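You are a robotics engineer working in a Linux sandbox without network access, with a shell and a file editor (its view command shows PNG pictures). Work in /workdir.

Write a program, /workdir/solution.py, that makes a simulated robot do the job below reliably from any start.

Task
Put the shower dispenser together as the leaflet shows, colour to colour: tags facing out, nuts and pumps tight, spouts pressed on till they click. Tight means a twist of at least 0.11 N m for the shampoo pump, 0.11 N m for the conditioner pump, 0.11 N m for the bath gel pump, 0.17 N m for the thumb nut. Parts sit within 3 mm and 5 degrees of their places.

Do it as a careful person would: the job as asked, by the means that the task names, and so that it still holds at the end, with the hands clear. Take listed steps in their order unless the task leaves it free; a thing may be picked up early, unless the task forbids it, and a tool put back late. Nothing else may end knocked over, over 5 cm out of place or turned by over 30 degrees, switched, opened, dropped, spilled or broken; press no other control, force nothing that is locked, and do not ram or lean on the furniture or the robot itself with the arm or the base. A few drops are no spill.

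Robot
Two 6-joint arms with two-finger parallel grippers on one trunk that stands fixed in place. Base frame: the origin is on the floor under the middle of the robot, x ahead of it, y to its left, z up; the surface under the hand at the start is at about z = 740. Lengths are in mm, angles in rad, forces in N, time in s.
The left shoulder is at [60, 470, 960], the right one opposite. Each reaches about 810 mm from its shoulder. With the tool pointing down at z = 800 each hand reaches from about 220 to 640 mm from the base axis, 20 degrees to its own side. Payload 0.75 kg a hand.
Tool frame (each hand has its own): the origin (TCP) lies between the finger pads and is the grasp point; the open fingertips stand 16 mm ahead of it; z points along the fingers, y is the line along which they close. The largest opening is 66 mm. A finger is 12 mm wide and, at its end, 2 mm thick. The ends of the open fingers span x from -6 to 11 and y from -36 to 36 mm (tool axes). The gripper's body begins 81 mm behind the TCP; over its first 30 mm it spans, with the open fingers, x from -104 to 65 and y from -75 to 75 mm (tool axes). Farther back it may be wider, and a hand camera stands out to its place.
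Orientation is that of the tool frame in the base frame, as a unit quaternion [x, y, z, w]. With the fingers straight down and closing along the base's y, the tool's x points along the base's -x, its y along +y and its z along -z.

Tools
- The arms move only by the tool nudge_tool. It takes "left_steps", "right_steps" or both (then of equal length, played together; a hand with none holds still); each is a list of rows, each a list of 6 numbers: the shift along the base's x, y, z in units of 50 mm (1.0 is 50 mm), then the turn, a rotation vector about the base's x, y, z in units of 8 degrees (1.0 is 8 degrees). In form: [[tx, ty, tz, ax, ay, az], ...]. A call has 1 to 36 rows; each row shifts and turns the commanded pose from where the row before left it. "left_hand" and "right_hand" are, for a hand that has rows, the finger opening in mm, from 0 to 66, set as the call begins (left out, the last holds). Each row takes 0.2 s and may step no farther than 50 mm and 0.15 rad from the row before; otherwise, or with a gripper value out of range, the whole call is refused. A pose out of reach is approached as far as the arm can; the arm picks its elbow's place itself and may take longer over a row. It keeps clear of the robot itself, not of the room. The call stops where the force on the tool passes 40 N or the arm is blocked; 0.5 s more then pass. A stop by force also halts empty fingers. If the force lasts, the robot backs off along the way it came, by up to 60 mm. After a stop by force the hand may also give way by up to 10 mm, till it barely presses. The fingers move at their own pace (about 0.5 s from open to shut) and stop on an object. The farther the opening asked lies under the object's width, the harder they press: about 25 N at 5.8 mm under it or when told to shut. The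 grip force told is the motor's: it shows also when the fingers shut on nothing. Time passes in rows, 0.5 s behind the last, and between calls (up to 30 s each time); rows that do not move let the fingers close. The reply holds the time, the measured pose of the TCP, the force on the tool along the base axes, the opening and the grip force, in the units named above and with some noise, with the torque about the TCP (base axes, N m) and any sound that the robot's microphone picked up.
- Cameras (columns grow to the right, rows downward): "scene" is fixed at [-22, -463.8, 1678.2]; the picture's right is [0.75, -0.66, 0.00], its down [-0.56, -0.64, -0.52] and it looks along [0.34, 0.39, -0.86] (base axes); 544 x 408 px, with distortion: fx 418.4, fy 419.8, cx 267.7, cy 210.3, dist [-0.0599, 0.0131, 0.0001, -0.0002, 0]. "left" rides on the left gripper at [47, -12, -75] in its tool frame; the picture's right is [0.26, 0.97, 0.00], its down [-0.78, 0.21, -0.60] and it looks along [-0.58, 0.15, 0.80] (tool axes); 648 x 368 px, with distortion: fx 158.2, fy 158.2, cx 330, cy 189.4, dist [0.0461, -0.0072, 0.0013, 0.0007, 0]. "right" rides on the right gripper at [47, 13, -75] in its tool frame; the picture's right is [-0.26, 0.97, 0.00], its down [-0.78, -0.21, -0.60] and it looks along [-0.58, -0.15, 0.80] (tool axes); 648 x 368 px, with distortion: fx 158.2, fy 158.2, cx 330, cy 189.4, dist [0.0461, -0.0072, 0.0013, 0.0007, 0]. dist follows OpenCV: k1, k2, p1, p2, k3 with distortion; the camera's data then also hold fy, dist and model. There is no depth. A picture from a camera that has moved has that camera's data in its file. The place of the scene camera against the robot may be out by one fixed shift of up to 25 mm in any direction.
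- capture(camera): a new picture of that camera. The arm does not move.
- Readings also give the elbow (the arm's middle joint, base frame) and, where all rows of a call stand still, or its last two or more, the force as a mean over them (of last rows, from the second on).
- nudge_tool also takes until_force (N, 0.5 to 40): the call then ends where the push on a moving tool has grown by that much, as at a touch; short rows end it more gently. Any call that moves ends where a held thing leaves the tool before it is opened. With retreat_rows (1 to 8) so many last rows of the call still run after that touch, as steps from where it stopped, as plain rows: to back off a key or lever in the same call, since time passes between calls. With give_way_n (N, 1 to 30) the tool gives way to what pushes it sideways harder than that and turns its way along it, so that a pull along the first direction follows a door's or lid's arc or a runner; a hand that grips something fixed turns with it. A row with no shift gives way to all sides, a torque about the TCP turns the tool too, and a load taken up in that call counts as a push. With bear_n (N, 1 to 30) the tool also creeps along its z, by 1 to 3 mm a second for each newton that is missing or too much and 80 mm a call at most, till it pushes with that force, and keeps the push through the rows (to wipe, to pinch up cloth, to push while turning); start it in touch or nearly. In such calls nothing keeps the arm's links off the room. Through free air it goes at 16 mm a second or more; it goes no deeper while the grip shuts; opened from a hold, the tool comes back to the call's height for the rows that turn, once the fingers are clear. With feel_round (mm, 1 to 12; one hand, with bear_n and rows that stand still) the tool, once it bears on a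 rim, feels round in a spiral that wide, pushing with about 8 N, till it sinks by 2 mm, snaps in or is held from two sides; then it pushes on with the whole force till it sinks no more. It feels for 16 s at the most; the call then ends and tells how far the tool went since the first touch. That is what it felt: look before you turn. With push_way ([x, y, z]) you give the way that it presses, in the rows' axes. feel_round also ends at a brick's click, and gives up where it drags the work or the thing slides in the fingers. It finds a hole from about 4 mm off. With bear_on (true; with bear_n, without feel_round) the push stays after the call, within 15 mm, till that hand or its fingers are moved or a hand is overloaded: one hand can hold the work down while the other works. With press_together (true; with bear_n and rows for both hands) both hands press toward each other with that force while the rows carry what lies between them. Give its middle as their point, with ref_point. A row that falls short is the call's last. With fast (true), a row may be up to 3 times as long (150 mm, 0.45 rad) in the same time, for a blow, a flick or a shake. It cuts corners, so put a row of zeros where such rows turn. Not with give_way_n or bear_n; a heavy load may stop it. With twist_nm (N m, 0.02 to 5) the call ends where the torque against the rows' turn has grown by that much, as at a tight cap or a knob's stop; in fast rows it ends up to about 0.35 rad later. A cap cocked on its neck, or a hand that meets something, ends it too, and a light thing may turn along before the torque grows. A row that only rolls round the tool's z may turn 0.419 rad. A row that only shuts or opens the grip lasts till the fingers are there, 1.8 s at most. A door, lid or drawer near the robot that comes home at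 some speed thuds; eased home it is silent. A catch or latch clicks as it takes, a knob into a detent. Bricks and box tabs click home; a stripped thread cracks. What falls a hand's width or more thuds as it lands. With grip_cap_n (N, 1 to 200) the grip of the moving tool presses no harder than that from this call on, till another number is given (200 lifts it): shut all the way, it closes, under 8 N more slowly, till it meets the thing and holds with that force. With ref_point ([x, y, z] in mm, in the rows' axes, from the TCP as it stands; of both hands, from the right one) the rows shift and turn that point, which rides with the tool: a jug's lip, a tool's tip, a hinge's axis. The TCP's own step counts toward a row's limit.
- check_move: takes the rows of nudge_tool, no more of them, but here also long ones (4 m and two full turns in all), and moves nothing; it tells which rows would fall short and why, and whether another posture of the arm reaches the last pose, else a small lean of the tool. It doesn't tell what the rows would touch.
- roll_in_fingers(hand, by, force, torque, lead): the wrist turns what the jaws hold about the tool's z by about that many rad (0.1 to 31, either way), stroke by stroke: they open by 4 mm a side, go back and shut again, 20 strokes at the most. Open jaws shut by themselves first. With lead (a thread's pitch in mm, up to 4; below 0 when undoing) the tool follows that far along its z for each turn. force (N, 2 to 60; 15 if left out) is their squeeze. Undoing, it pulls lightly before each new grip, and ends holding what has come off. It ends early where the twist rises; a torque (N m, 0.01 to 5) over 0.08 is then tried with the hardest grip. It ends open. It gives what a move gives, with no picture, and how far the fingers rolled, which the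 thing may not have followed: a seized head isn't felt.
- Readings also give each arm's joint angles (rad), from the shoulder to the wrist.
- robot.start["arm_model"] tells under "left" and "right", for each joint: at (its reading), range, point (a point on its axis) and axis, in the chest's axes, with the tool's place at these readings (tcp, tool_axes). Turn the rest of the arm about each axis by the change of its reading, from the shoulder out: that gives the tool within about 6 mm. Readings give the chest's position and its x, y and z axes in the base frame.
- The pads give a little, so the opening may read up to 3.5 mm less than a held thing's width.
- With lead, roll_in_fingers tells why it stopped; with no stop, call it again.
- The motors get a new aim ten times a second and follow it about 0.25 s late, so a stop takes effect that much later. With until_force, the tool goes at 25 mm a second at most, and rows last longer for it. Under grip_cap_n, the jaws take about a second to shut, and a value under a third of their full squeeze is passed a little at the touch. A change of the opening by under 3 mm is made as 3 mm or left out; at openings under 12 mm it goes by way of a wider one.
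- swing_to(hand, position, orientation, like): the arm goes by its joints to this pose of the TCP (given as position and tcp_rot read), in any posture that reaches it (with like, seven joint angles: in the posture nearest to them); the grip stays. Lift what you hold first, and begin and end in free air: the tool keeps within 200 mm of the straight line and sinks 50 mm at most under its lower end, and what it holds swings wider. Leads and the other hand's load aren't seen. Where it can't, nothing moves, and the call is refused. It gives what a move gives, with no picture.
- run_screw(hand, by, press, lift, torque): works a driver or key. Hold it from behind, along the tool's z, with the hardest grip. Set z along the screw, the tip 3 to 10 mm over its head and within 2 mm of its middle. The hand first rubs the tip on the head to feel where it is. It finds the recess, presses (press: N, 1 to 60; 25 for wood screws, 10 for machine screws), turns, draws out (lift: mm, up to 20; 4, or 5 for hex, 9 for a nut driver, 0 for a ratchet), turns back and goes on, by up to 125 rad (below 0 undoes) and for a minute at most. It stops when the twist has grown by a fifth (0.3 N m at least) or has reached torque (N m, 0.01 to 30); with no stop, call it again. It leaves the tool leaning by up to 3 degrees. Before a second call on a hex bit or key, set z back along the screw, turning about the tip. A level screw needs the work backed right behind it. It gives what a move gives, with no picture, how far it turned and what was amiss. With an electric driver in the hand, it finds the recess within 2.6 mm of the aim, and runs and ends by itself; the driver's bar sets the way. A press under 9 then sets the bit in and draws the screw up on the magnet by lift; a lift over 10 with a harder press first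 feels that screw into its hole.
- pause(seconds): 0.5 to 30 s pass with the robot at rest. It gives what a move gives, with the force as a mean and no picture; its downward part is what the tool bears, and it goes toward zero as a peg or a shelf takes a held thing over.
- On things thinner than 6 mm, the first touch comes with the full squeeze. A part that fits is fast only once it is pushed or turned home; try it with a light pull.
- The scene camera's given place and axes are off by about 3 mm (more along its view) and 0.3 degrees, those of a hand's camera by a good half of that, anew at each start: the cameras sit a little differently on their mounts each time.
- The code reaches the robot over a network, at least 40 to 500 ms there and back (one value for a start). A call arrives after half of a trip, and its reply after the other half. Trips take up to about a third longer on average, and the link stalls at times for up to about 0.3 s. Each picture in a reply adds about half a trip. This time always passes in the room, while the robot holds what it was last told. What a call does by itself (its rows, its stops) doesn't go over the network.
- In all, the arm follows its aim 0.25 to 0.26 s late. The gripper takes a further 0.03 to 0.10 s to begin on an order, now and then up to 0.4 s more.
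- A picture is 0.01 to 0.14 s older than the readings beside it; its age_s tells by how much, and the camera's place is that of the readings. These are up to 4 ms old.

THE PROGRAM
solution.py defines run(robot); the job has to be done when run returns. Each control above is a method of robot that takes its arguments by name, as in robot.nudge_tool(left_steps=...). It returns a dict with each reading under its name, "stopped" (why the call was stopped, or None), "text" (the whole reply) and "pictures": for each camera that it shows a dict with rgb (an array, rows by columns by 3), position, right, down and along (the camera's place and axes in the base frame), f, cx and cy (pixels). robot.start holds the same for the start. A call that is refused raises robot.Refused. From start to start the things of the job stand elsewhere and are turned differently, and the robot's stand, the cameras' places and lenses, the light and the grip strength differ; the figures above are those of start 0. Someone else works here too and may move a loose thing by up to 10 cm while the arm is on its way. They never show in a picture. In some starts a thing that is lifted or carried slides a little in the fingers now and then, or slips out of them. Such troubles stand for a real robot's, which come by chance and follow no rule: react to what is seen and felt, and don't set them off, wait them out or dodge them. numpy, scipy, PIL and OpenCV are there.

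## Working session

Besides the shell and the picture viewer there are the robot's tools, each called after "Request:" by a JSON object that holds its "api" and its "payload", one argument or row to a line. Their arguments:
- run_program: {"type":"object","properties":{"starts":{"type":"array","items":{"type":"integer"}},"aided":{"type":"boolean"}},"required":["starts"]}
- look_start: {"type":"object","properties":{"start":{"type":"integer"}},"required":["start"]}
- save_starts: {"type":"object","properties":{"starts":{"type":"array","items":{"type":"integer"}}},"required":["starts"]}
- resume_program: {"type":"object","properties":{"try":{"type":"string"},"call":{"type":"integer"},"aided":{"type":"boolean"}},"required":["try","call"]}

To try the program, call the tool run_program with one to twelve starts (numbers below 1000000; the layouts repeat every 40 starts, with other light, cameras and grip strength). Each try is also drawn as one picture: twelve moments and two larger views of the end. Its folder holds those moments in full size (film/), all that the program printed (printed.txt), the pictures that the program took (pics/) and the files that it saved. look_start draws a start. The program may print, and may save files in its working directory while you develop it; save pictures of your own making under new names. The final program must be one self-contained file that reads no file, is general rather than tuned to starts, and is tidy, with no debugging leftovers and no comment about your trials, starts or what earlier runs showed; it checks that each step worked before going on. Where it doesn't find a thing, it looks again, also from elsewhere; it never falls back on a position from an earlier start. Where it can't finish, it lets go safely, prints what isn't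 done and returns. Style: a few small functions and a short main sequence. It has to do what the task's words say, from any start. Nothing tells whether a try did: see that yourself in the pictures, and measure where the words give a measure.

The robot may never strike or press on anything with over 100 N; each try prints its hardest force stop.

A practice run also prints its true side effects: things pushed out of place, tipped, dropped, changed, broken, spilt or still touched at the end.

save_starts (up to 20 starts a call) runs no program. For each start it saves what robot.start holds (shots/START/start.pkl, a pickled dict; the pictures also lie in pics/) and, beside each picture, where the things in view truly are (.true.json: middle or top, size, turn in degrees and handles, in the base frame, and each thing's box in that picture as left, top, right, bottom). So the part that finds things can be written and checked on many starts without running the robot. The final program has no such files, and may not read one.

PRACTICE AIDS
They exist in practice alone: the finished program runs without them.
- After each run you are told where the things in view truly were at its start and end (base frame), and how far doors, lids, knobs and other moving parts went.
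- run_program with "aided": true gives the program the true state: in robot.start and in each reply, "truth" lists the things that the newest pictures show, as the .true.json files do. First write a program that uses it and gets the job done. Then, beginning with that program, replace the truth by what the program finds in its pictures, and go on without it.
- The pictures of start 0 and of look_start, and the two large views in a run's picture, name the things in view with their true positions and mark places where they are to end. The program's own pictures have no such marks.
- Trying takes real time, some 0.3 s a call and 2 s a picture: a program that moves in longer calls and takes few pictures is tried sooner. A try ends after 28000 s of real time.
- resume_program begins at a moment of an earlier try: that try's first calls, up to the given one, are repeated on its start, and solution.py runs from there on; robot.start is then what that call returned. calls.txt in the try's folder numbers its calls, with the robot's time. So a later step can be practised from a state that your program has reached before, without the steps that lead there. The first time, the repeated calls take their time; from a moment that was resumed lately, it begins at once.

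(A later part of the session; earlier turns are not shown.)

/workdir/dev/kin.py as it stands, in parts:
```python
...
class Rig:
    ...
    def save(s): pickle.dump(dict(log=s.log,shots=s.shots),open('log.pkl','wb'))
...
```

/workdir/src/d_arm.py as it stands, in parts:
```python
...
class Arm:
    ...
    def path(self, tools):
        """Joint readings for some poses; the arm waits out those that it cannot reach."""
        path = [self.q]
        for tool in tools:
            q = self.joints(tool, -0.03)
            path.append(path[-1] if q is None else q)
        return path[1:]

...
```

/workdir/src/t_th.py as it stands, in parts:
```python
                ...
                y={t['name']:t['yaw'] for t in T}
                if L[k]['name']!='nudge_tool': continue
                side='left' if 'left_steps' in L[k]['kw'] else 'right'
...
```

Request:
{"api": "run_program", "payload": {
  "starts": [325,327,328,331,333,334,336,337,339,340,354,358]
}}

```text
start 325: the program ran to its end; ended at 1471 s after 703 calls; force stops 0; side effects: none; picture: runs/060_start325/film.png
truly, at the start (base frame, mm): dispenser holder middle [388.0, 60.0, 809.0], turned -92.0 degrees; shampoo refill middle [519.0, 182.0, 809.0], turned 72.0 degrees; shampoo tag middle [410.0, 413.0, 762.0], turned -109.0 degrees; conditioner refill middle [492.0, 257.0, 809.0], turned -93.0 degrees; conditioner tag middle [358.0, 266.0, 762.0], turned -109.0 degrees; bath gel refill middle [487.0, 532.0, 809.0], turned 58.0 degrees; bath gel tag middle [384.0, 340.0, 762.0], turned -109.0 degrees; lock plate middle [273.0, 312.0, 755.0], turned -88.0 degrees; shampoo pump middle [454.0, -317.0, 755.0], turned 138.0 degrees; shampoo spout middle [291.0, -325.0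, 750.0], turned 66.0 degrees; conditioner pump middle [225.0, -259.0, 751.0], turned 19.0 degrees; conditioner spout middle [272.0, -1.0, 750.0], turned 179.0 degrees; bath gel pump middle [637.0, -278.0, 751.0], turned -169.0 degrees; bath gel spout middle [515.0, -123.0, 750.0], turned -74.0 degrees; thumb nut middle [596.0, -186.0, 746.0], turned 124.0 degrees; thumb nut middle [338.0, -176.0, 746.0], turned -142.0 degrees
truly, at the end (base frame, mm): dispenser holder middle [385.0, 60.0, 809.0], turned -92.0 degrees; shampoo refill middle [393.0, 134.0, 817.0], turned -4.0 degrees; conditioner refill middle [391.0, 59.0, 817.0], turned -93.0 degrees; conditioner tag middle [339.0, 61.0, 765.0], turned -93.0 degrees; bath gel refill middle [388.0, -15.0, 817.0], turned 177.0 degrees; bath gel tag middle [337.0, -14.0, 765.0], turned -92.0 degrees; lock plate middle [390.0, 59.0, 864.0], turned -92.0 degrees; shampoo spout middle [380.0, 135.0, 908.0], turned -92.0 degrees; conditioner pump middle [391.0, 59.0, 835.0], turned 106.0 degrees; conditioner spout middle [378.0, 59.0, 908.0], turned -92.0 degrees; bath gel pump middle [388.0, -15.0, 835.0], turned 113.0 degrees; bath gel spout middle [375.0, -15.0, 908.0], turned -92.0 degrees; thumb nut middle [386.0, -68.0, 873.0], turned -59.0 degrees; plate rest middle [273.0, 312.0, 746.0], turned -88.0 degrees; tag stand middle [381.0, 341.0, 747.0], turned -109.0 degrees; pump stand middle [482.0, -253.0, 800.0], turned -88.0 degrees
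Trouble: the right arm finds no clear way.

start 327: the program ran to its end; ended at 1386 s after 761 calls; force stops 0; side effects: none; picture: runs/060_start327/film.png
truly, at the start (base frame, mm): dispenser holder middle [393.0, -50.0, 809.0], turned -90.0 degrees; shampoo refill middle [492.0, 239.0, 809.0], turned 2.0 degrees; shampoo tag middle [346.0, 303.0, 762.0], turned -92.0 degrees; conditioner refill middle [583.0, 114.0, 809.0], turned -8.0 degrees; conditioner tag middle [341.0, 147.0, 762.0], turned -92.0 degrees; bath gel refill middle [482.0, 421.0, 809.0], turned -121.0 degrees; bath gel tag middle [343.0, 225.0, 762.0], turned -92.0 degrees; lock plate middle [265.0, 220.0, 755.0], turned -89.0 degrees; shampoo pump middle [486.0, 7.0, 751.0], turned 15.0 degrees; shampoo spout middle [273.0, -321.0, 750.0], turned -21.0 degrees; conditioner pump middle [587.0, -414.0, 751.0], turned 126.0 degrees; conditioner spout middle [246.0, -247.0, 750.0], turned -161.0 degrees; bath gel pump middle [584.0, -165.0, 751.0], turned 3.0 degrees; bath gel spout middle [282.0, -479.0, 750.0], turned -67.0 degrees; thumb nut middle [223.0, -25.0, 746.0], turned -168.0 degrees; thumb nut middle [303.0, -189.0, 746.0], turned 85.0 degrees
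truly, at the end (base frame, mm): dispenser holder middle [345.0, -48.0, 809.0], turned -102.0 degrees; shampoo refill middle [366.0, 24.0, 817.0], turned -104.0 degrees; shampoo tag middle [316.0, 34.0, 765.0], turned -102.0 degrees; conditioner refill middle [350.0, -49.0, 817.0], turned -104.0 degrees; conditioner tag middle [300.0, -39.0, 765.0], turned -102.0 degrees; bath gel refill middle [334.0, -122.0, 817.0], turned -14.0 degrees; bath gel tag middle [284.0, -112.0, 765.0], turned -102.0 degrees; lock plate middle [349.0, -50.0, 864.0], turned 78.0 degrees; shampoo pump middle [366.0, 24.0, 835.0], turned 99.0 degrees; shampoo spout middle [354.0, 27.0, 908.0], turned -103.0 degrees; conditioner pump middle [350.0, -49.0, 835.0], turned -149.0 degrees; conditioner spout middle [338.0, -47.0, 908.0], turned -101.0 degrees; bath gel pump middle [334.0, -122.0, 835.0], turned -87.0 degrees; bath gel spout middle [322.0, -120.0, 908.0], turned -103.0 degrees; thumb nut middle [377.0, 76.0, 873.0], turned -67.0 degrees; thumb nut middle [323.0, -174.0, 873.0], turned 28.0 degrees

start 328: the program ran to its end; ended at 1451 s after 721 calls; force stops 0; side effects: none; picture: runs/060_start328/film.png
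truly, at the start (base frame, mm): dispenser holder middle [384.0, 23.0, 809.0], turned -84.0 degrees; shampoo refill middle [457.0, 230.0, 809.0], turned -109.0 degrees; shampoo tag middle [361.0, 415.0, 762.0], turned -82.0 degrees; conditioner refill middle [525.0, 108.0, 809.0], turned -120.0 degrees; conditioner tag middle [382.0, 260.0, 762.0], turned -82.0 degrees; bath gel refill middle [485.0, 483.0, 809.0], turned -113.0 degrees; bath gel tag middle [372.0, 338.0, 762.0], turned -82.0 degrees; lock plate middle [251.0, 359.0, 755.0], turned -98.0 degrees; shampoo pump middle [220.0, -81.0, 751.0], turned 154.0 degrees; shampoo spout middle [519.0, -392.0, 750.0], turned -72.0 degrees; conditioner pump middle [509.0, 0.0, 751.0], turned 71.0 degrees; conditioner spout middle [237.0, -392.0, 750.0], turned 36.0 degrees; bath gel pump middle [600.0, -105.0, 751.0], turned -114.0 degrees; bath gel spout middle [339.0, -236.0, 750.0], turned -9.0 degrees; thumb nut middle [265.0, 97.0, 746.0], turned -45.0 degrees; thumb nut middle [242.0, -1.0, 746.0], turned -115.0 degrees
truly, at the end (base frame, mm): dispenser holder middle [380.0, 25.0, 809.0], turned -83.0 degrees; shampoo refill middle [375.0, 100.0, 817.0], turned -172.0 degrees; shampoo tag middle [324.0, 93.0, 765.0], turned -83.0 degrees; conditioner refill middle [384.0, 25.0, 817.0], turned -172.0 degrees; conditioner tag middle [334.0, 18.0, 765.0], turned -83.0 degrees; bath gel refill middle [394.0, -49.0, 817.0], turned 6.0 degrees; bath gel tag middle [343.0, -57.0, 765.0], turned -83.0 degrees; lock plate middle [384.0, 25.0, 864.0], turned -83.0 degrees; shampoo pump middle [375.0, 100.0, 835.0], turned 115.0 degrees; shampoo spout middle [363.0, 99.0, 908.0], turned -84.0 degrees; conditioner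 pump middle [384.0, 25.0, 835.0], turned 80.0 degrees; conditioner spout middle [371.0, 24.0, 908.0], turned -81.0 degrees; bath gel pump middle [394.0, -49.0, 835.0], turned 111.0 degrees; bath gel spout middle [381.0, -51.0, 908.0], turned -82.0 degrees; thumb nut middle [368.0, 152.0, 873.0], turned -55.0 degrees; thumb nut middle [401.0, -102.0, 873.0], turned -77.0 degrees

start 331: the program ran to its end; ended at 1600 s after 835 calls; force stops 0; side effects: none; picture: runs/060_start331/film.png
truly, at the start (base frame, mm): dispenser holder middle [443.0, 100.0, 809.0], turned -90.0 degrees; shampoo refill middle [558.0, 410.0, 809.0], turned 127.0 degrees; shampoo tag middle [417.0, 477.0, 762.0], turned -91.0 degrees; conditioner refill middle [611.0, 200.0, 809.0], turned 1.0 degrees; conditioner tag middle [414.0, 321.0, 762.0], turned -91.0 degrees; bath gel refill middle [555.0, 310.0, 809.0], turned 139.0 degrees; bath gel tag middle [416.0, 399.0, 762.0], turned -91.0 degrees; lock plate middle [332.0, 361.0, 755.0], turned -96.0 degrees; shampoo pump middle [617.0, 6.0, 751.0], turned 139.0 degrees; shampoo spout middle [286.0, -48.0, 750.0], turned -5.0 degrees; conditioner pump middle [629.0, 130.0, 751.0], turned -17.0 degrees; conditioner spout middle [452.0, -330.0, 750.0], turned -171.0 degrees; bath gel pump middle [358.0, -189.0, 751.0], turned 121.0 degrees; bath gel spout middle [389.0, -316.0, 750.0], turned -49.0 degrees; thumb nut middle [319.0, -264.0, 746.0], turned -130.0 degrees; thumb nut middle [543.0, 11.0, 746.0], turned -31.0 degrees
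truly, at the end (base frame, mm): dispenser holder middle [413.0, 50.0, 809.0], turned -86.0 degrees; shampoo refill middle [413.0, 125.0, 817.0], turned 4.0 degrees; shampoo tag middle [362.0, 121.0, 765.0], turned -86.0 degrees; conditioner refill middle [418.0, 50.0, 817.0], turned -87.0 degrees; conditioner tag middle [367.0, 47.0, 765.0], turned -86.0 degrees; bath gel refill middle [423.0, -25.0, 817.0], turned -178.0 degrees; bath gel tag middle [372.0, -28.0, 765.0], turned -86.0 degrees; lock plate middle [419.0, 51.0, 864.0], turned -86.0 degrees; shampoo pump middle [413.0, 125.0, 835.0], turned 100.0 degrees; shampoo spout middle [401.0, 124.0, 908.0], turned -85.0 degrees; conditioner pump middle [418.0, 50.0, 835.0], turned 66.0 degrees; conditioner spout middle [405.0, 50.0, 908.0], turned -89.0 degrees; bath gel pump middle [423.0, -25.0, 835.0], turned 96.0 degrees; bath gel spout middle [410.0, -26.0, 908.0], turned -85.0 degrees; thumb nut middle [409.0, 178.0, 873.0], turned -84.0 degrees; thumb nut middle [427.0, -77.0, 873.0], turned -128.0 degrees
Trouble: the fingers did not shut as they should.
Trouble: the right arm finds no clear way.

start 333: the program ran to its end; ended at 1942 s after 915 calls; force stops 0; side effects: none; picture: runs/060_start333/film.png
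truly, at the start (base frame, mm): dispenser holder middle [517.0, 114.0, 809.0], turned 176.0 degrees; shampoo refill middle [566.0, 486.0, 809.0], turned 110.0 degrees; shampoo tag middle [408.0, 496.0, 762.0], turned -89.0 degrees; conditioner refill middle [506.0, 323.0, 809.0], turned -115.0 degrees; conditioner tag middle [410.0, 340.0, 762.0], turned -89.0 degrees; bath gel refill middle [429.0, 575.0, 809.0], turned 153.0 degrees; bath gel tag middle [409.0, 418.0, 762.0], turned -89.0 degrees; lock plate middle [318.0, 329.0, 755.0], turned -92.0 degrees; shampoo pump middle [621.0, -238.0, 751.0], turned 23.0 degrees; shampoo spout middle [317.0, 54.0, 750.0], turned -165.0 degrees; conditioner pump middle [325.0, -61.0, 751.0], turned -4.0 degrees; conditioner spout middle [436.0, -143.0, 750.0], turned 74.0 degrees; bath gel pump middle [568.0, -64.0, 751.0], turned 17.0 degrees; bath gel spout middle [502.0, -86.0, 750.0], turned -175.0 degrees; thumb nut middle [609.0, -95.0, 746.0], turned -128.0 degrees; thumb nut middle [404.0, -38.0, 746.0], turned -107.0 degrees
truly, at the end (base frame, mm): dispenser holder middle [430.0, 112.0, 809.0], turned -175.0 degrees; shampoo refill middle [505.0, 113.0, 817.0], turned -86.0 degrees; shampoo tag middle [501.0, 164.0, 765.0], turned -175.0 degrees; conditioner refill middle [430.0, 107.0, 817.0], turned -86.0 degrees; conditioner tag middle [426.0, 157.0, 765.0], turned -175.0 degrees; bath gel refill middle [356.0, 101.0, 817.0], turned -176.0 degrees; bath gel tag middle [352.0, 151.0, 765.0], turned -175.0 degrees; lock plate middle [431.0, 106.0, 864.0], turned 5.0 degrees; shampoo pump middle [505.0, 113.0, 835.0], turned 152.0 degrees; shampoo spout middle [503.0, 126.0, 908.0], turned -175.0 degrees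; conditioner pump middle [430.0, 107.0, 835.0], turned -172.0 degrees; conditioner spout middle [429.0, 120.0, 908.0], turned -177.0 degrees; bath gel pump middle [356.0, 101.0, 835.0], turned 165.0 degrees; bath gel spout middle [355.0, 113.0, 908.0], turned -176.0 degrees; thumb nut middle [303.0, 96.0, 873.0], turned -90.0 degrees; thumb nut middle [558.0, 118.0, 873.0], turned 162.0 degrees

start 334: the program ran to its end; ended at 1558 s after 761 calls; force stops 0; side effects: none; picture: runs/060_start334/film.png
truly, at the start (base frame, mm): dispenser holder middle [389.0, 65.0, 809.0], turned -97.0 degrees; shampoo refill middle [532.0, 228.0, 809.0], turned 62.0 degrees; shampoo tag middle [438.0, 453.0, 762.0], turned -98.0 degrees; conditioner refill middle [526.0, -15.0, 809.0], turned -140.0 degrees; conditioner tag middle [418.0, 298.0, 762.0], turned -98.0 degrees; bath gel refill middle [546.0, 361.0, 809.0], turned -71.0 degrees; bath gel tag middle [428.0, 376.0, 762.0], turned -98.0 degrees; lock plate middle [312.0, 379.0, 755.0], turned -108.0 degrees; shampoo pump middle [485.0, -325.0, 755.0], turned 163.0 degrees; shampoo spout middle [566.0, -115.0, 750.0], turned 106.0 degrees; conditioner pump middle [453.0, -170.0, 751.0], turned -55.0 degrees; conditioner spout middle [400.0, -370.0, 750.0], turned 41.0 degrees; bath gel pump middle [417.0, -297.0, 753.0], turned -74.0 degrees; bath gel spout middle [235.0, 34.0, 750.0], turned 99.0 degrees; thumb nut middle [254.0, -187.0, 746.0], turned 69.0 degrees; thumb nut middle [587.0, -260.0, 746.0], turned -41.0 degrees
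truly, at the end (base frame, mm): dispenser holder middle [391.0, 65.0, 809.0], turned -99.0 degrees; shampoo refill middle [407.0, 138.0, 817.0], turned -10.0 degrees; shampoo tag middle [357.0, 145.0, 765.0], turned -99.0 degrees; conditioner refill middle [396.0, 64.0, 817.0], turned -100.0 degrees; conditioner tag middle [346.0, 72.0, 765.0], turned -99.0 degrees; bath gel refill middle [385.0, -10.0, 817.0], turned -10.0 degrees; bath gel tag middle [335.0, -3.0, 765.0], turned -99.0 degrees; lock plate middle [396.0, 64.0, 864.0], turned -99.0 degrees; shampoo pump middle [407.0, 138.0, 835.0], turned 62.0 degrees; conditioner pump middle [396.0, 64.0, 835.0], turned 84.0 degrees; conditioner spout middle [383.0, 66.0, 908.0], turned -97.0 degrees; bath gel pump middle [385.0, -10.0, 835.0], turned 66.0 degrees; bath gel spout middle [372.0, -8.0, 908.0], turned -100.0 degrees; thumb nut middle [377.0, -62.0, 873.0], turned -10.0 degrees; plate rest middle [312.0, 379.0, 746.0], turned -108.0 degrees; tag stand middle [432.0, 375.0, 747.0], turned -96.0 degrees
Trouble: the left arm was stopped: stopped in row 12 (left hand): the held thing left the tool; the commanded pose is now the measured one.
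Trouble: the left arm was stopped: stopped in row 12 (left hand): the held thing left the tool; the commanded pose is now the measured one.

start 336: the program ran to its end; ended at 1956 s after 957 calls; force stops 0; side effects: none; picture: runs/060_start336/film.png
truly, at the start (base frame, mm): dispenser holder middle [544.0, 57.0, 809.0], turned -77.0 degrees; shampoo refill middle [539.0, 366.0, 809.0], turned 133.0 degrees; shampoo tag middle [402.0, 463.0, 762.0], turned -91.0 degrees; conditioner refill middle [589.0, 262.0, 809.0], turned 142.0 degrees; conditioner tag middle [398.0, 307.0, 762.0], turned -91.0 degrees; bath gel refill middle [604.0, 487.0, 809.0], turned 80.0 degrees; bath gel tag middle [400.0, 385.0, 762.0], turned -91.0 degrees; lock plate middle [323.0, 366.0, 755.0], turned -87.0 degrees; shampoo pump middle [534.0, -318.0, 755.0], turned 94.0 degrees; shampoo spout middle [399.0, -431.0, 750.0], turned -112.0 degrees; conditioner pump middle [280.0, -272.0, 756.0], turned -95.0 degrees; conditioner spout middle [353.0, -107.0, 750.0], turned -81.0 degrees; bath gel pump middle [266.0, -188.0, 749.0], turned 62.0 degrees; bath gel spout middle [407.0, 196.0, 750.0], turned 115.0 degrees; thumb nut middle [354.0, -32.0, 746.0], turned 38.0 degrees; thumb nut middle [383.0, -342.0, 746.0], turned -96.0 degrees
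truly, at the end (base frame, mm): dispenser holder middle [447.0, 55.0, 809.0], turned -114.0 degrees; shampoo refill middle [482.0, 122.0, 817.0], turned 65.0 degrees; shampoo tag middle [435.0, 142.0, 765.0], turned -114.0 degrees; conditioner refill middle [452.0, 53.0, 817.0], turned -23.0 degrees; conditioner tag middle [405.0, 73.0, 765.0], turned -114.0 degrees; bath gel refill middle [422.0, -16.0, 817.0], turned 64.0 degrees; bath gel tag middle [375.0, 5.0, 765.0], turned -114.0 degrees; lock plate middle [452.0, 54.0, 864.0], turned 67.0 degrees; shampoo pump middle [482.0, 122.0, 835.0], turned 176.0 degrees; shampoo spout middle [470.0, 127.0, 908.0], turned -114.0 degrees; conditioner pump middle [452.0, 53.0, 835.0], turned 69.0 degrees; conditioner spout middle [440.0, 58.0, 908.0], turned -113.0 degrees; bath gel pump middle [422.0, -16.0, 835.0], turned 68.0 degrees; bath gel spout middle [410.0, -10.0, 908.0], turned -116.0 degrees; thumb nut middle [401.0, -64.0, 873.0], turned -4.0 degrees; thumb nut middle [503.0, 170.0, 873.0], turned 25.0 degrees
Trouble: the left arm fell short.
Trouble: the left arm fell short.
Trouble: the left arm fell short.
Trouble: the conditioner spout does not stay where it is seen.

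start 337: the program ran to its end; ended at 1585 s after 466 calls; force stops 38, the hardest at 60 N; side effects: dp plate is still touched; dp nut1 is still touched; dp bottle yellow is still touched; picture: runs/060_start337/film.png
truly, at the start (base frame, mm): dispenser holder middle [443.0, -100.0, 809.0], turned -90.0 degrees; shampoo refill middle [515.0, 171.0, 809.0], turned 31.0 degrees; shampoo tag middle [432.0, 331.0, 762.0], turned -90.0 degrees; conditioner refill middle [648.0, 389.0, 809.0], turned -25.0 degrees; conditioner tag middle [433.0, 175.0, 762.0], turned -90.0 degrees; bath gel refill middle [509.0, 260.0, 809.0], turned 139.0 degrees; bath gel tag middle [433.0, 253.0, 762.0], turned -90.0 degrees; lock plate middle [300.0, 132.0, 755.0], turned -92.0 degrees; shampoo pump middle [446.0, -504.0, 751.0], turned 89.0 degrees; shampoo spout middle [331.0, -136.0, 750.0], turned 111.0 degrees; conditioner pump middle [585.0, -50.0, 751.0], turned -38.0 degrees; conditioner spout middle [626.0, -252.0, 750.0], turned -160.0 degrees; bath gel pump middle [499.0, -323.0, 751.0], turned 168.0 degrees; bath gel spout middle [553.0, -160.0, 750.0], turned 98.0 degrees; thumb nut middle [305.0, -440.0, 746.0], turned 143.0 degrees; thumb nut middle [394.0, -331.0, 746.0], turned -39.0 degrees
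truly, at the end (base frame, mm): dispenser holder middle [380.0, -181.0, 809.0], turned -82.0 degrees; shampoo refill middle [375.0, -106.0, 817.0], turned 8.0 degrees; shampoo tag middle [324.0, -113.0, 765.0], turned -82.0 degrees; conditioner refill middle [386.0, -180.0, 817.0], turned -81.0 degrees; conditioner tag middle [334.0, -188.0, 765.0], turned -82.0 degrees; bath gel refill middle [396.0, -254.0, 817.0], turned 98.0 degrees; bath gel tag middle [346.0, -262.0, 765.0], turned -82.0 degrees; lock plate middle [385.0, -180.0, 865.0], turned 98.0 degrees; shampoo pump middle [446.0, -504.0, 751.0], turned 89.0 degrees; shampoo spout middle [404.0, -385.0, 750.0], turned 134.0 degrees; conditioner pump middle [585.0, -50.0, 751.0], turned -38.0 degrees; conditioner spout middle [626.0, -252.0, 750.0], turned -160.0 degrees; bath gel pump middle [499.0, -323.0, 751.0], turned 168.0 degrees; bath gel spout middle [553.0, -160.0, 750.0], turned 98.0 degrees; thumb nut middle [305.0, -440.0, 746.0], turned 143.0 degrees; thumb nut middle [305.0, -313.0, 799.0], turned -54.0 degrees
ol passed its limit at 42 N (the readings are from after the stop); the commanded pose is now the measured one.
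Not tidied up: the right arm was stopped: stopped in row 4 (right hand): the force on the tool passed its limit at 42 N (the readings are from after the stop); the commanded pose is now the measured one.
Trouble: the right arm was stopped: stopped in row 4 (right hand): the force on the tool passed its limit at 42 N (the readings are from after the stop); the commanded pose is now the measured one.
Trouble: the right arm was stopped: stopped in row 4 (right hand): the force on the tool passed its limit at 46 N (the readings are from after the stop); the commanded pose is now the measured one.
Trouble: the right arm was stopped: stopped in row 4 (right hand): the force on the tool passed its limit at 41 N (the readings are from after the stop); the commanded pose is now the measured one.
Trouble: the right arm was stopped: stopped in row 4 (right hand): the force on the tool passed its limit at 47 N (the readings are from after the stop); the commanded pose is now the measured one.
Trouble: the right arm was stopped: stopped in row 4 (right hand): the force on the tool passed its limit at 60 N (the readings are from after the stop); the commanded pose is now the measured one.
Trouble: the right arm was stopped: stopped in row 4 (right hand): the force on the tool passed its limit at 44 N (the readings are from after the stop); the commanded pose is now the measured one.
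Trouble: the right arm was stopped: stopped in row 4 (right hand): the force on the tool passed its limit at 45 N (the readings are from after the stop); the commanded pose is now the measured one.
Trouble: the right arm was stopped: stopped in row 4 (right hand): the force on the tool passed its limit at 55 N (the readings are from after the stop); the commanded pose is now the measured one.
Trouble: the right arm was stopped: stopped in row 4 (right hand): the force on the tool passed its limit at 52 N (the readings are from after the stop); the commanded pose is now the measured one.
Trouble: the right arm was stopped: stopped in row 4 (right hand): the force on the tool passed its limit at 53 N (the readings are from after the stop); the commanded pose is now the measured one.
Not tidied up: the right arm was stopped: stopped in row 4 (right hand): the force on the tool passed its limit at 53 N (the readings are from after the stop); the commanded pose is now the measured one.

start 339: the program ran to its end; ended at 1764 s after 843 calls; force stops 0; side effects: none; picture: runs/060_start339/film.png
truly, at the start (base frame, mm): dispenser holder middle [554.0, 25.0, 809.0], turned -85.0 degrees; shampoo refill middle [605.0, 329.0, 809.0], turned -140.0 degrees; shampoo tag middle [354.0, 369.0, 762.0], turned -93.0 degrees; conditioner refill middle [427.0, 145.0, 809.0], turned 73.0 degrees; conditioner tag middle [347.0, 213.0, 762.0], turned -93.0 degrees; bath gel refill middle [447.0, 225.0, 809.0], turned 21.0 degrees; bath gel tag middle [351.0, 291.0, 762.0], turned -93.0 degrees; lock plate middle [251.0, 206.0, 755.0], turned -82.0 degrees; shampoo pump middle [400.0, 50.0, 751.0], turned 134.0 degrees; shampoo spout middle [276.0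, -118.0, 750.0], turned -82.0 degrees; conditioner pump middle [250.0, -308.0, 751.0], turned 141.0 degrees; conditioner spout middle [372.0, -454.0, 750.0], turned -88.0 degrees; bath gel pump middle [322.0, -61.0, 751.0], turned -95.0 degrees; bath gel spout middle [249.0, -210.0, 750.0], turned 54.0 degrees; thumb nut middle [367.0, -276.0, 746.0], turned 104.0 degrees; thumb nut middle [453.0, 11.0, 746.0], turned 89.0 degrees
truly, at the end (base frame, mm): dispenser holder middle [491.0, 126.0, 809.0], turned -120.0 degrees; shampoo refill middle [531.0, 188.0, 817.0], turned -29.0 degrees; shampoo tag middle [488.0, 213.0, 765.0], turned -120.0 degrees; conditioner refill middle [496.0, 123.0, 817.0], turned -120.0 degrees; conditioner tag middle [451.0, 147.0, 765.0], turned -120.0 degrees; bath gel refill middle [458.0, 59.0, 817.0], turned 151.0 degrees; bath gel tag middle [414.0, 82.0, 765.0], turned -120.0 degrees; lock plate middle [495.0, 123.0, 864.0], turned 60.0 degrees; shampoo pump middle [583.0, 458.0, 751.0], turned -89.0 degrees; shampoo spout middle [276.0, -118.0, 750.0], turned -82.0 degrees; conditioner pump middle [250.0, -308.0, 751.0], turned 141.0 degrees; conditioner spout middle [372.0, -454.0, 750.0], turned -88.0 degrees; bath gel pump middle [322.0, -61.0, 751.0], turned -95.0 degrees; bath gel spout middle [249.0, -210.0, 750.0], turned 54.0 degrees; thumb nut middle [432.0, 12.0, 874.0], turned -41.0 degrees; thumb nut middle [559.0, 235.0, 873.0], turned 134.0 degrees
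Trouble: the thumb nut is not between the fingers.
Trouble: the thumb nut is not between the fingers.
Trouble: the fingers did not shut as they should.
Trouble: the fingers did not shut as they should.
Trouble: the fingers did not shut as they should.
Trouble: the fingers did not shut as they should.
Trouble: the thumb nut does not stay where it is seen.
Trouble: the thumb nut does not stay where it is seen.
Trouble: the fingers did not shut as they should.
Trouble: the thumb nut does not stay where it is seen.
Stopped: the thumb nut does not stay where it is seen. Not done: thumb nut, shampoo pump, conditioner pump, bath gel pump, shampoo spout, conditioner spout, bath gel spout

start 340: the program ran to its end; ended at 1983 s after 963 calls; force stops 0; side effects: none; picture: runs/060_start340/film.png
truly, at the start (base frame, mm): dispenser holder middle [379.0, 42.0, 809.0], turned 30.0 degrees; shampoo refill middle [604.0, 451.0, 809.0], turned -63.0 degrees; shampoo tag middle [365.0, 386.0, 762.0], turned -91.0 degrees; conditioner refill middle [473.0, 446.0, 809.0], turned -89.0 degrees; conditioner tag middle [363.0, 230.0, 762.0], turned -91.0 degrees; bath gel refill middle [522.0, 211.0, 809.0], turned 63.0 degrees; bath gel tag middle [364.0, 308.0, 762.0], turned -91.0 degrees; lock plate middle [280.0, 369.0, 755.0], turned -84.0 degrees; shampoo pump middle [248.0, -189.0, 751.0], turned 36.0 degrees; shampoo spout middle [600.0, -382.0, 750.0], turned -166.0 degrees; conditioner pump middle [452.0, -102.0, 751.0], turned 103.0 degrees; conditioner spout middle [313.0, -152.0, 750.0], turned -81.0 degrees; bath gel pump middle [533.0, -106.0, 751.0], turned 164.0 degrees; bath gel spout middle [404.0, -433.0, 750.0], turned 122.0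 degrees; thumb nut middle [334.0, -382.0, 746.0], turned 38.0 degrees; thumb nut middle [378.0, -247.0, 746.0], turned 70.0 degrees
truly, at the end (base frame, mm): dispenser holder middle [378.0, 47.0, 809.0], turned 31.0 degrees; shampoo refill middle [311.0, 12.0, 817.0], turned -60.0 degrees; shampoo tag middle [338.0, -31.0, 765.0], turned 31.0 degrees; conditioner refill middle [376.0, 51.0, 817.0], turned -60.0 degrees; conditioner tag middle [402.0, 8.0, 765.0], turned 31.0 degrees; bath gel refill middle [440.0, 90.0, 817.0], turned 124.0 degrees; bath gel tag middle [466.0, 46.0, 765.0], turned 31.0 degrees; lock plate middle [376.0, 52.0, 864.0], turned 32.0 degrees; shampoo pump middle [311.0, 12.0, 835.0], turned 112.0 degrees; shampoo spout middle [318.0, 1.0, 908.0], turned 32.0 degrees; conditioner pump middle [376.0, 51.0, 835.0], turned -128.0 degrees; conditioner spout middle [383.0, 40.0, 908.0], turned 34.0 degrees; bath gel pump middle [440.0, 90.0, 835.0], turned -137.0 degrees; bath gel spout middle [444.0, 78.0, 908.0], turned 20.0 degrees; thumb nut middle [485.0, 118.0, 873.0], turned -171.0 degrees; thumb nut middle [266.0, -15.0, 873.0], turned 38.0 degrees
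Trouble: the right arm was stopped: stopped in row 5 (right hand): the held thing left the tool; the commanded pose is now the measured one.
Trouble: the bath gel spout does not click.
Trouble: the right arm finds no clear way.
Trouble: the bath gel spout does not go in.
Trouble: the right arm fell short.
Trouble: the right arm finds no clear way.
Not done: the bath gel spout looks 12 degrees askew.

start 354: the program ran to its end; ended at 1962 s after 867 calls; force stops 0; side effects: none; picture: runs/060_start354/film.png
truly, at the start (base frame, mm): dispenser holder middle [473.0, -78.0, 809.0], turned -165.0 degrees; shampoo refill middle [312.0, 391.0, 809.0], turned -126.0 degrees; shampoo tag middle [428.0, 320.0, 762.0], turned -91.0 degrees; conditioner refill middle [534.0, 151.0, 809.0], turned 84.0 degrees; conditioner tag middle [424.0, 164.0, 762.0], turned -91.0 degrees; bath gel refill middle [527.0, 280.0, 809.0], turned -78.0 degrees; bath gel tag middle [426.0, 242.0, 762.0], turned -91.0 degrees; lock plate middle [329.0, 200.0, 755.0], turned -91.0 degrees; shampoo pump middle [565.0, -466.0, 751.0], turned -41.0 degrees; shampoo spout middle [520.0, -220.0, 750.0], turned -33.0 degrees; conditioner pump middle [546.0, -366.0, 753.0], turned 122.0 degrees; conditioner spout middle [389.0, -430.0, 750.0], turned 51.0 degrees; bath gel pump middle [606.0, -271.0, 760.0], turned -73.0 degrees; bath gel spout middle [290.0, -351.0, 750.0], turned 22.0 degrees; thumb nut middle [381.0, -252.0, 746.0], turned -165.0 degrees; thumb nut middle [331.0, -233.0, 746.0], turned 132.0 degrees
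truly, at the end (base frame, mm): dispenser holder middle [414.0, -89.0, 809.0], turned 160.0 degrees; shampoo refill middle [482.0, -119.0, 817.0], turned 69.0 degrees; shampoo tag middle [500.0, -71.0, 765.0], turned 160.0 degrees; conditioner refill middle [412.0, -93.0, 817.0], turned -21.0 degrees; conditioner tag middle [430.0, -46.0, 765.0], turned 160.0 degrees; bath gel refill middle [342.0, -67.0, 817.0], turned 68.0 degrees; bath gel tag middle [360.0, -20.0, 765.0], turned 160.0 degrees; lock plate middle [411.0, -94.0, 864.0], turned 160.0 degrees; shampoo pump middle [482.0, -119.0, 835.0], turned -104.0 degrees; shampoo spout middle [487.0, -107.0, 908.0], turned 159.0 degrees; conditioner pump middle [412.0, -93.0, 835.0], turned 169.0 degrees; conditioner spout middle [417.0, -81.0, 908.0], turned 161.0 degrees; bath gel pump middle [342.0, -67.0, 835.0], turned -16.0 degrees; bath gel spout middle [346.0, -55.0, 908.0], turned 159.0 degrees; thumb nut middle [532.0, -138.0, 873.0], turned 42.0 degrees; thumb nut middle [292.0, -49.0, 873.0], turned 141.0 degrees
Trouble: the thumb nut is not between the fingers.

start 358: the program ran to its end; ended at 1740 s after 887 calls; force stops 0; side effects: dp rack was pushed out of place; picture: runs/060_start358/film.png
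truly, at the start (base frame, mm): dispenser holder middle [424.0, -6.0, 809.0], turned -92.0 degrees; shampoo refill middle [519.0, 240.0, 809.0], turned -46.0 degrees; shampoo tag middle [442.0, 372.0, 762.0], turned -93.0 degrees; conditioner refill middle [544.0, 138.0, 809.0], turned -33.0 degrees; conditioner tag middle [435.0, 216.0, 762.0], turned -93.0 degrees; bath gel refill middle [700.0, 462.0, 809.0], turned -113.0 degrees; bath gel tag middle [438.0, 294.0, 762.0], turned -93.0 degrees; lock plate middle [311.0, 236.0, 755.0], turned -93.0 degrees; shampoo pump middle [297.0, -89.0, 754.0], turned -74.0 degrees; shampoo spout middle [526.0, -8.0, 750.0], turned 14.0 degrees; conditioner pump middle [609.0, -360.0, 751.0], turned -43.0 degrees; conditioner spout middle [333.0, -234.0, 750.0], turned -42.0 degrees; bath gel pump middle [510.0, -191.0, 753.0], turned -86.0 degrees; bath gel spout middle [599.0, -89.0, 750.0], turned 30.0 degrees; thumb nut middle [289.0, -120.0, 746.0], turned 129.0 degrees; thumb nut middle [438.0, -349.0, 746.0], turned -98.0 degrees
truly, at the end (base frame, mm): dispenser holder middle [396.0, 9.0, 809.0], turned -104.0 degrees; shampoo refill middle [420.0, 79.0, 817.0], turned -104.0 degrees; shampoo tag middle [369.0, 93.0, 765.0], turned -104.0 degrees; conditioner refill middle [401.0, 8.0, 817.0], turned -106.0 degrees; conditioner tag middle [352.0, 21.0, 765.0], turned -104.0 degrees; bath gel refill middle [382.0, -65.0, 817.0], turned 165.0 degrees; bath gel tag middle [333.0, -53.0, 765.0], turned -104.0 degrees; lock plate middle [402.0, 8.0, 864.0], turned 76.0 degrees; shampoo pump middle [420.0, 79.0, 835.0], turned 75.0 degrees; shampoo spout middle [407.0, 83.0, 908.0], turned -105.0 degrees; conditioner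 pump middle [401.0, 8.0, 835.0], turned 81.0 degrees; conditioner spout middle [388.0, 12.0, 908.0], turned -107.0 degrees; bath gel pump middle [382.0, -65.0, 835.0], turned 68.0 degrees; bath gel spout middle [612.0, -26.0, 750.0], turned 39.0 degrees; thumb nut middle [369.0, -117.0, 873.0], turned 117.0 degrees; thumb nut middle [432.0, 132.0, 873.0], turned -117.0 degrees
Trouble: the right arm finds no clear way.
Trouble: the shampoo spout does not go in.
Trouble: the right arm was held up.
Trouble: the right arm was held up.
Trouble: the right arm was held up.
Trouble: the right arm was held up.
Trouble: the right arm was held up.
Trouble: the right arm was held up.
Trouble: the right arm was held up.
Trouble: the right arm was held up.
Trouble: the right arm was held up.
Trouble: the right arm was held up.
Stopped: the right arm was held up. Not done: bath gel spout
```

```bash
cd /workdir; cut -c1-170 runs/060_start337/printed.txt | head -14; python3 - <<'E'
from PIL import Image, ImageDraw
import glob,os
for s,n in ((337,12),(358,24)):
    fs=sorted(glob.glob(f'runs/060_start{s}/pics/*.png'),key=lambda f:int(os.path.basename(f).split('_')[0]))[-n:]
    W=Image.new('RGB',(486*4,276*(n//4)))
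    for i,f in enumerate(fs):
        im=Image.open(f).convert('RGB').resize((486,276)); ImageDraw.Draw(im).text((5,5),os.path.basename(f),fill='yellow'); W.paste(im,(486*(i%4),276*(i//4)))
    W.save(f'/tmp/m{s}.png')
E
sed -n 290,400p runs/060_start337/calls.txt | sed 's/nudge_tool/n/; s/capture/C/; s/ s / /' | tr '\n' ';'; echo; tail -130 runs/060_start358/calls.txt | sed 's/nudge_tool/n/; s/capture/C/; s/ s / /' | tr '\n' ';'
```

```text
Trouble: the bath gel refill does not go in.
Trouble: the bath gel refill does not go in.
Trouble: the left arm was stopped: stopped in row 5 (left hand): the held thing left the tool; the commanded pose is now the measured one.
Trouble: the right arm fell short.
Trouble: the right arm fell short.
Trouble: the right arm was stopped: stopped in row 30 (right hand): the force on the tool passed its limit at 40 N (the readings are from after the stop); the commanded p
Trouble: the right arm was stopped: stopped in row 5 (right hand): the force on the tool passed its limit at 53 N (the readings are from after the stop); the commanded po
Trouble: the right arm was stopped: stopped in row 2 (right hand): the force on the tool passed its limit at 40 N (the readings are from after the stop); the commanded po
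Trouble: the right arm was stopped: stopped in row 3 (right hand): the force on the tool passed its limit at 40 N (the readings are from after the stop); the commanded po
Trouble: the right arm was stopped: stopped in row 3 (right hand): the force on the tool passed its limit at 40 N (the readings are from after the stop); the commanded po
Trouble: the right arm was stopped: stopped in row 3 (right hand): the force on the tool passed its limit at 42 N (the readings are from after the stop); the commanded po
Trouble: the right arm was stopped: stopped in row 3 (right hand): the force on the tool passed its limit at 47 N (the readings are from after the stop); the commanded po
Trouble: the right arm was stopped: stopped in row 3 (right hand): the force on the tool passed its limit at 48 N (the readings are from after the stop); the commanded po
Stopped: the right arm was stopped: stopped in row 3 (right hand): the force on the tool passed its limit at 48 N (the readings are from after the stop); the commanded po
290 537.2 n;291 538.8 n;292 539.8 n;293 540.8 n;294 541.8 n;295 542.8 n;296 544.0 n;297 546.2 n;298 546.3 C;299 549.2 n;300 549.3 C;301 551.6 n;302 552.7 n;303 553.7 n;304 554.7 n;305 555.7 n;306 557.1 n;307 558.2 n;308 559.5 n;309 560.6 n;310 561.9 n;311 563.1 n;312 563.2 C;313 564.6 n;314 566.6 n;315 566.7 C;316 570.2 n;317 570.4 C;318 571.5 n;319 572.7 n;320 573.7 n;321 575.4 n;322 578.0 n;323 579.2 n;324 581.2 n;325 583.4 n;326 583.5 C;327 586.0 n;328 586.1 C;329 591.2 n;330 591.3 C;331 594.4 n;332 594.5 C;333 595.6 n;334 596.8 n;335 597.8 n;336 599.5 n;337 601.1 n;338 601.2 C;339 609.5 n;340 609.6 C;341 611.8 n;342 612.8 n;343 613.8 n;344 614.8 n;345 615.8 n;346 617.2 n;347 618.4 n;348 619.6 n;349 620.8 n;350 622.0 n;351 622.1 C;352 624.0 n;353 625.4 n;354 625.5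 C;355 633.7 n;356 636.8 n;357 636.9 C;358 638.0 n;359 639.2 n;360 640.4 n;361 642.0 n;362 642.1 C;363 649.2 n;364 649.3 C;365 652.9 n;366 653.9 n;367 654.9 n;368 655.9 n;369 656.9 n;370 658.3 n;371 659.5 n;372 660.7 n;373 661.7 n;374 662.7 n;375 663.7 n;376 664.7 n;377 665.7 n;378 667.1 n;379 668.3 n;380 675.3 n;381 676.5 n;382 683.5 n;383 684.8 n;384 688.0 n;385 688.8 n;386 690.4 n;387 714.7 n;388 716.3 n;389 734.4 n;390 735.9 n;391 737.3 n;392 738.9 n;393 755.5 n;394 757.0 n;395 758.6 n;396 775.3 n;397 776.9 n;398 794.0 n;399 795.6 n;400 813.1 n;
758 1446.0 n;759 1446.0 C;760 1453.2 n;761 1458.1 n;762 1458.2 C;763 1459.9 n;764 1461.1 n;765 1462.1 n;766 1463.1 n;767 1464.2 n;768 1465.8 n;769 1465.9 C;770 1474.7 n;771 1477.8 n;772 1477.9 C;773 1480.4 n;774 1481.4 n;775 1482.4 n;776 1483.4 n;777 1484.4 n;778 1485.8 n;779 1487.0 n;780 1494.0 n;781 1495.4 n;782 1496.6 n;783 1496.7 C;784 1498.2 n;785 1499.2 n;786 1499.3 C;787 1500.8 n;788 1501.8 n;789 1501.8 C;790 1503.4 n;791 1504.4 n;792 1505.3 n;793 1506.7 n;794 1513.7 n;795 1513.7 C;796 1518.4 n;797 1518.5 C;798 1522.8 n;799 1522.9 C;800 1525.4 n;801 1525.5 C;802 1529.8 n;803 1529.9 C;804 1543.8 n;805 1543.9 C;806 1545.7 n;807 1545.8 C;808 1547.6 n;809 1547.7 C;810 1550.2 n;811 1550.3 C;812 1552.3 n;813 1552.4 C;814 1554.2 n;815 1554.3 C;816 1555.9 n;817 1559.4 n;818 1559.5 C;819 1561.4 n;820 1561.5 C;821 1563.3 n;822 1563.4 C;823 1566.0 n;824 1566.1 C;825 1568.1 n;826 1568.2 C;827 1570.0 n;828 1570.1 C;829 1601.5 n;830 1606.9 n;831 1607.9 n;832 1609.1 n;833 1610.1 n;834 1612.0 n;835 1618.3 n;836 1619.2 n;837 1620.4 n;838 1621.4 n;839 1623.4 n;840 1629.7 n;841 1630.8 n;842 1632.0 n;843 1633.0 n;844 1635.0 n;845 1642.0 n;846 1643.0 n;847 1644.2 n;848 1645.2 n;849 1647.2 n;850 1653.6 n;851 1654.6 n;852 1655.8 n;853 1656.8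 n;854 1658.8 n;855 1664.9 n;856 1665.9 n;857 1667.1 n;858 1668.6 n;859 1670.6 n;860 1678.0 n;861 1679.0 n;862 1680.1 n;863 1681.1 n;864 1683.1 n;865 1689.7 n;866 1690.7 n;867 1691.9 n;868 1692.9 n;869 1694.9 n;870 1701.4 n;871 1702.4 n;872 1703.6 n;873 1704.6 n;874 1706.6 n;875 1710.3 n;876 1711.3 n;877 1712.7 n;878 1713.7 n;879 1715.5 n;880 1720.0 n;881 1724.2 n;882 1724.3 C;883 1727.0 n;884 1727.1 C;885 1729.3 n;886 1729.4 C;887 1740.3 n;
```

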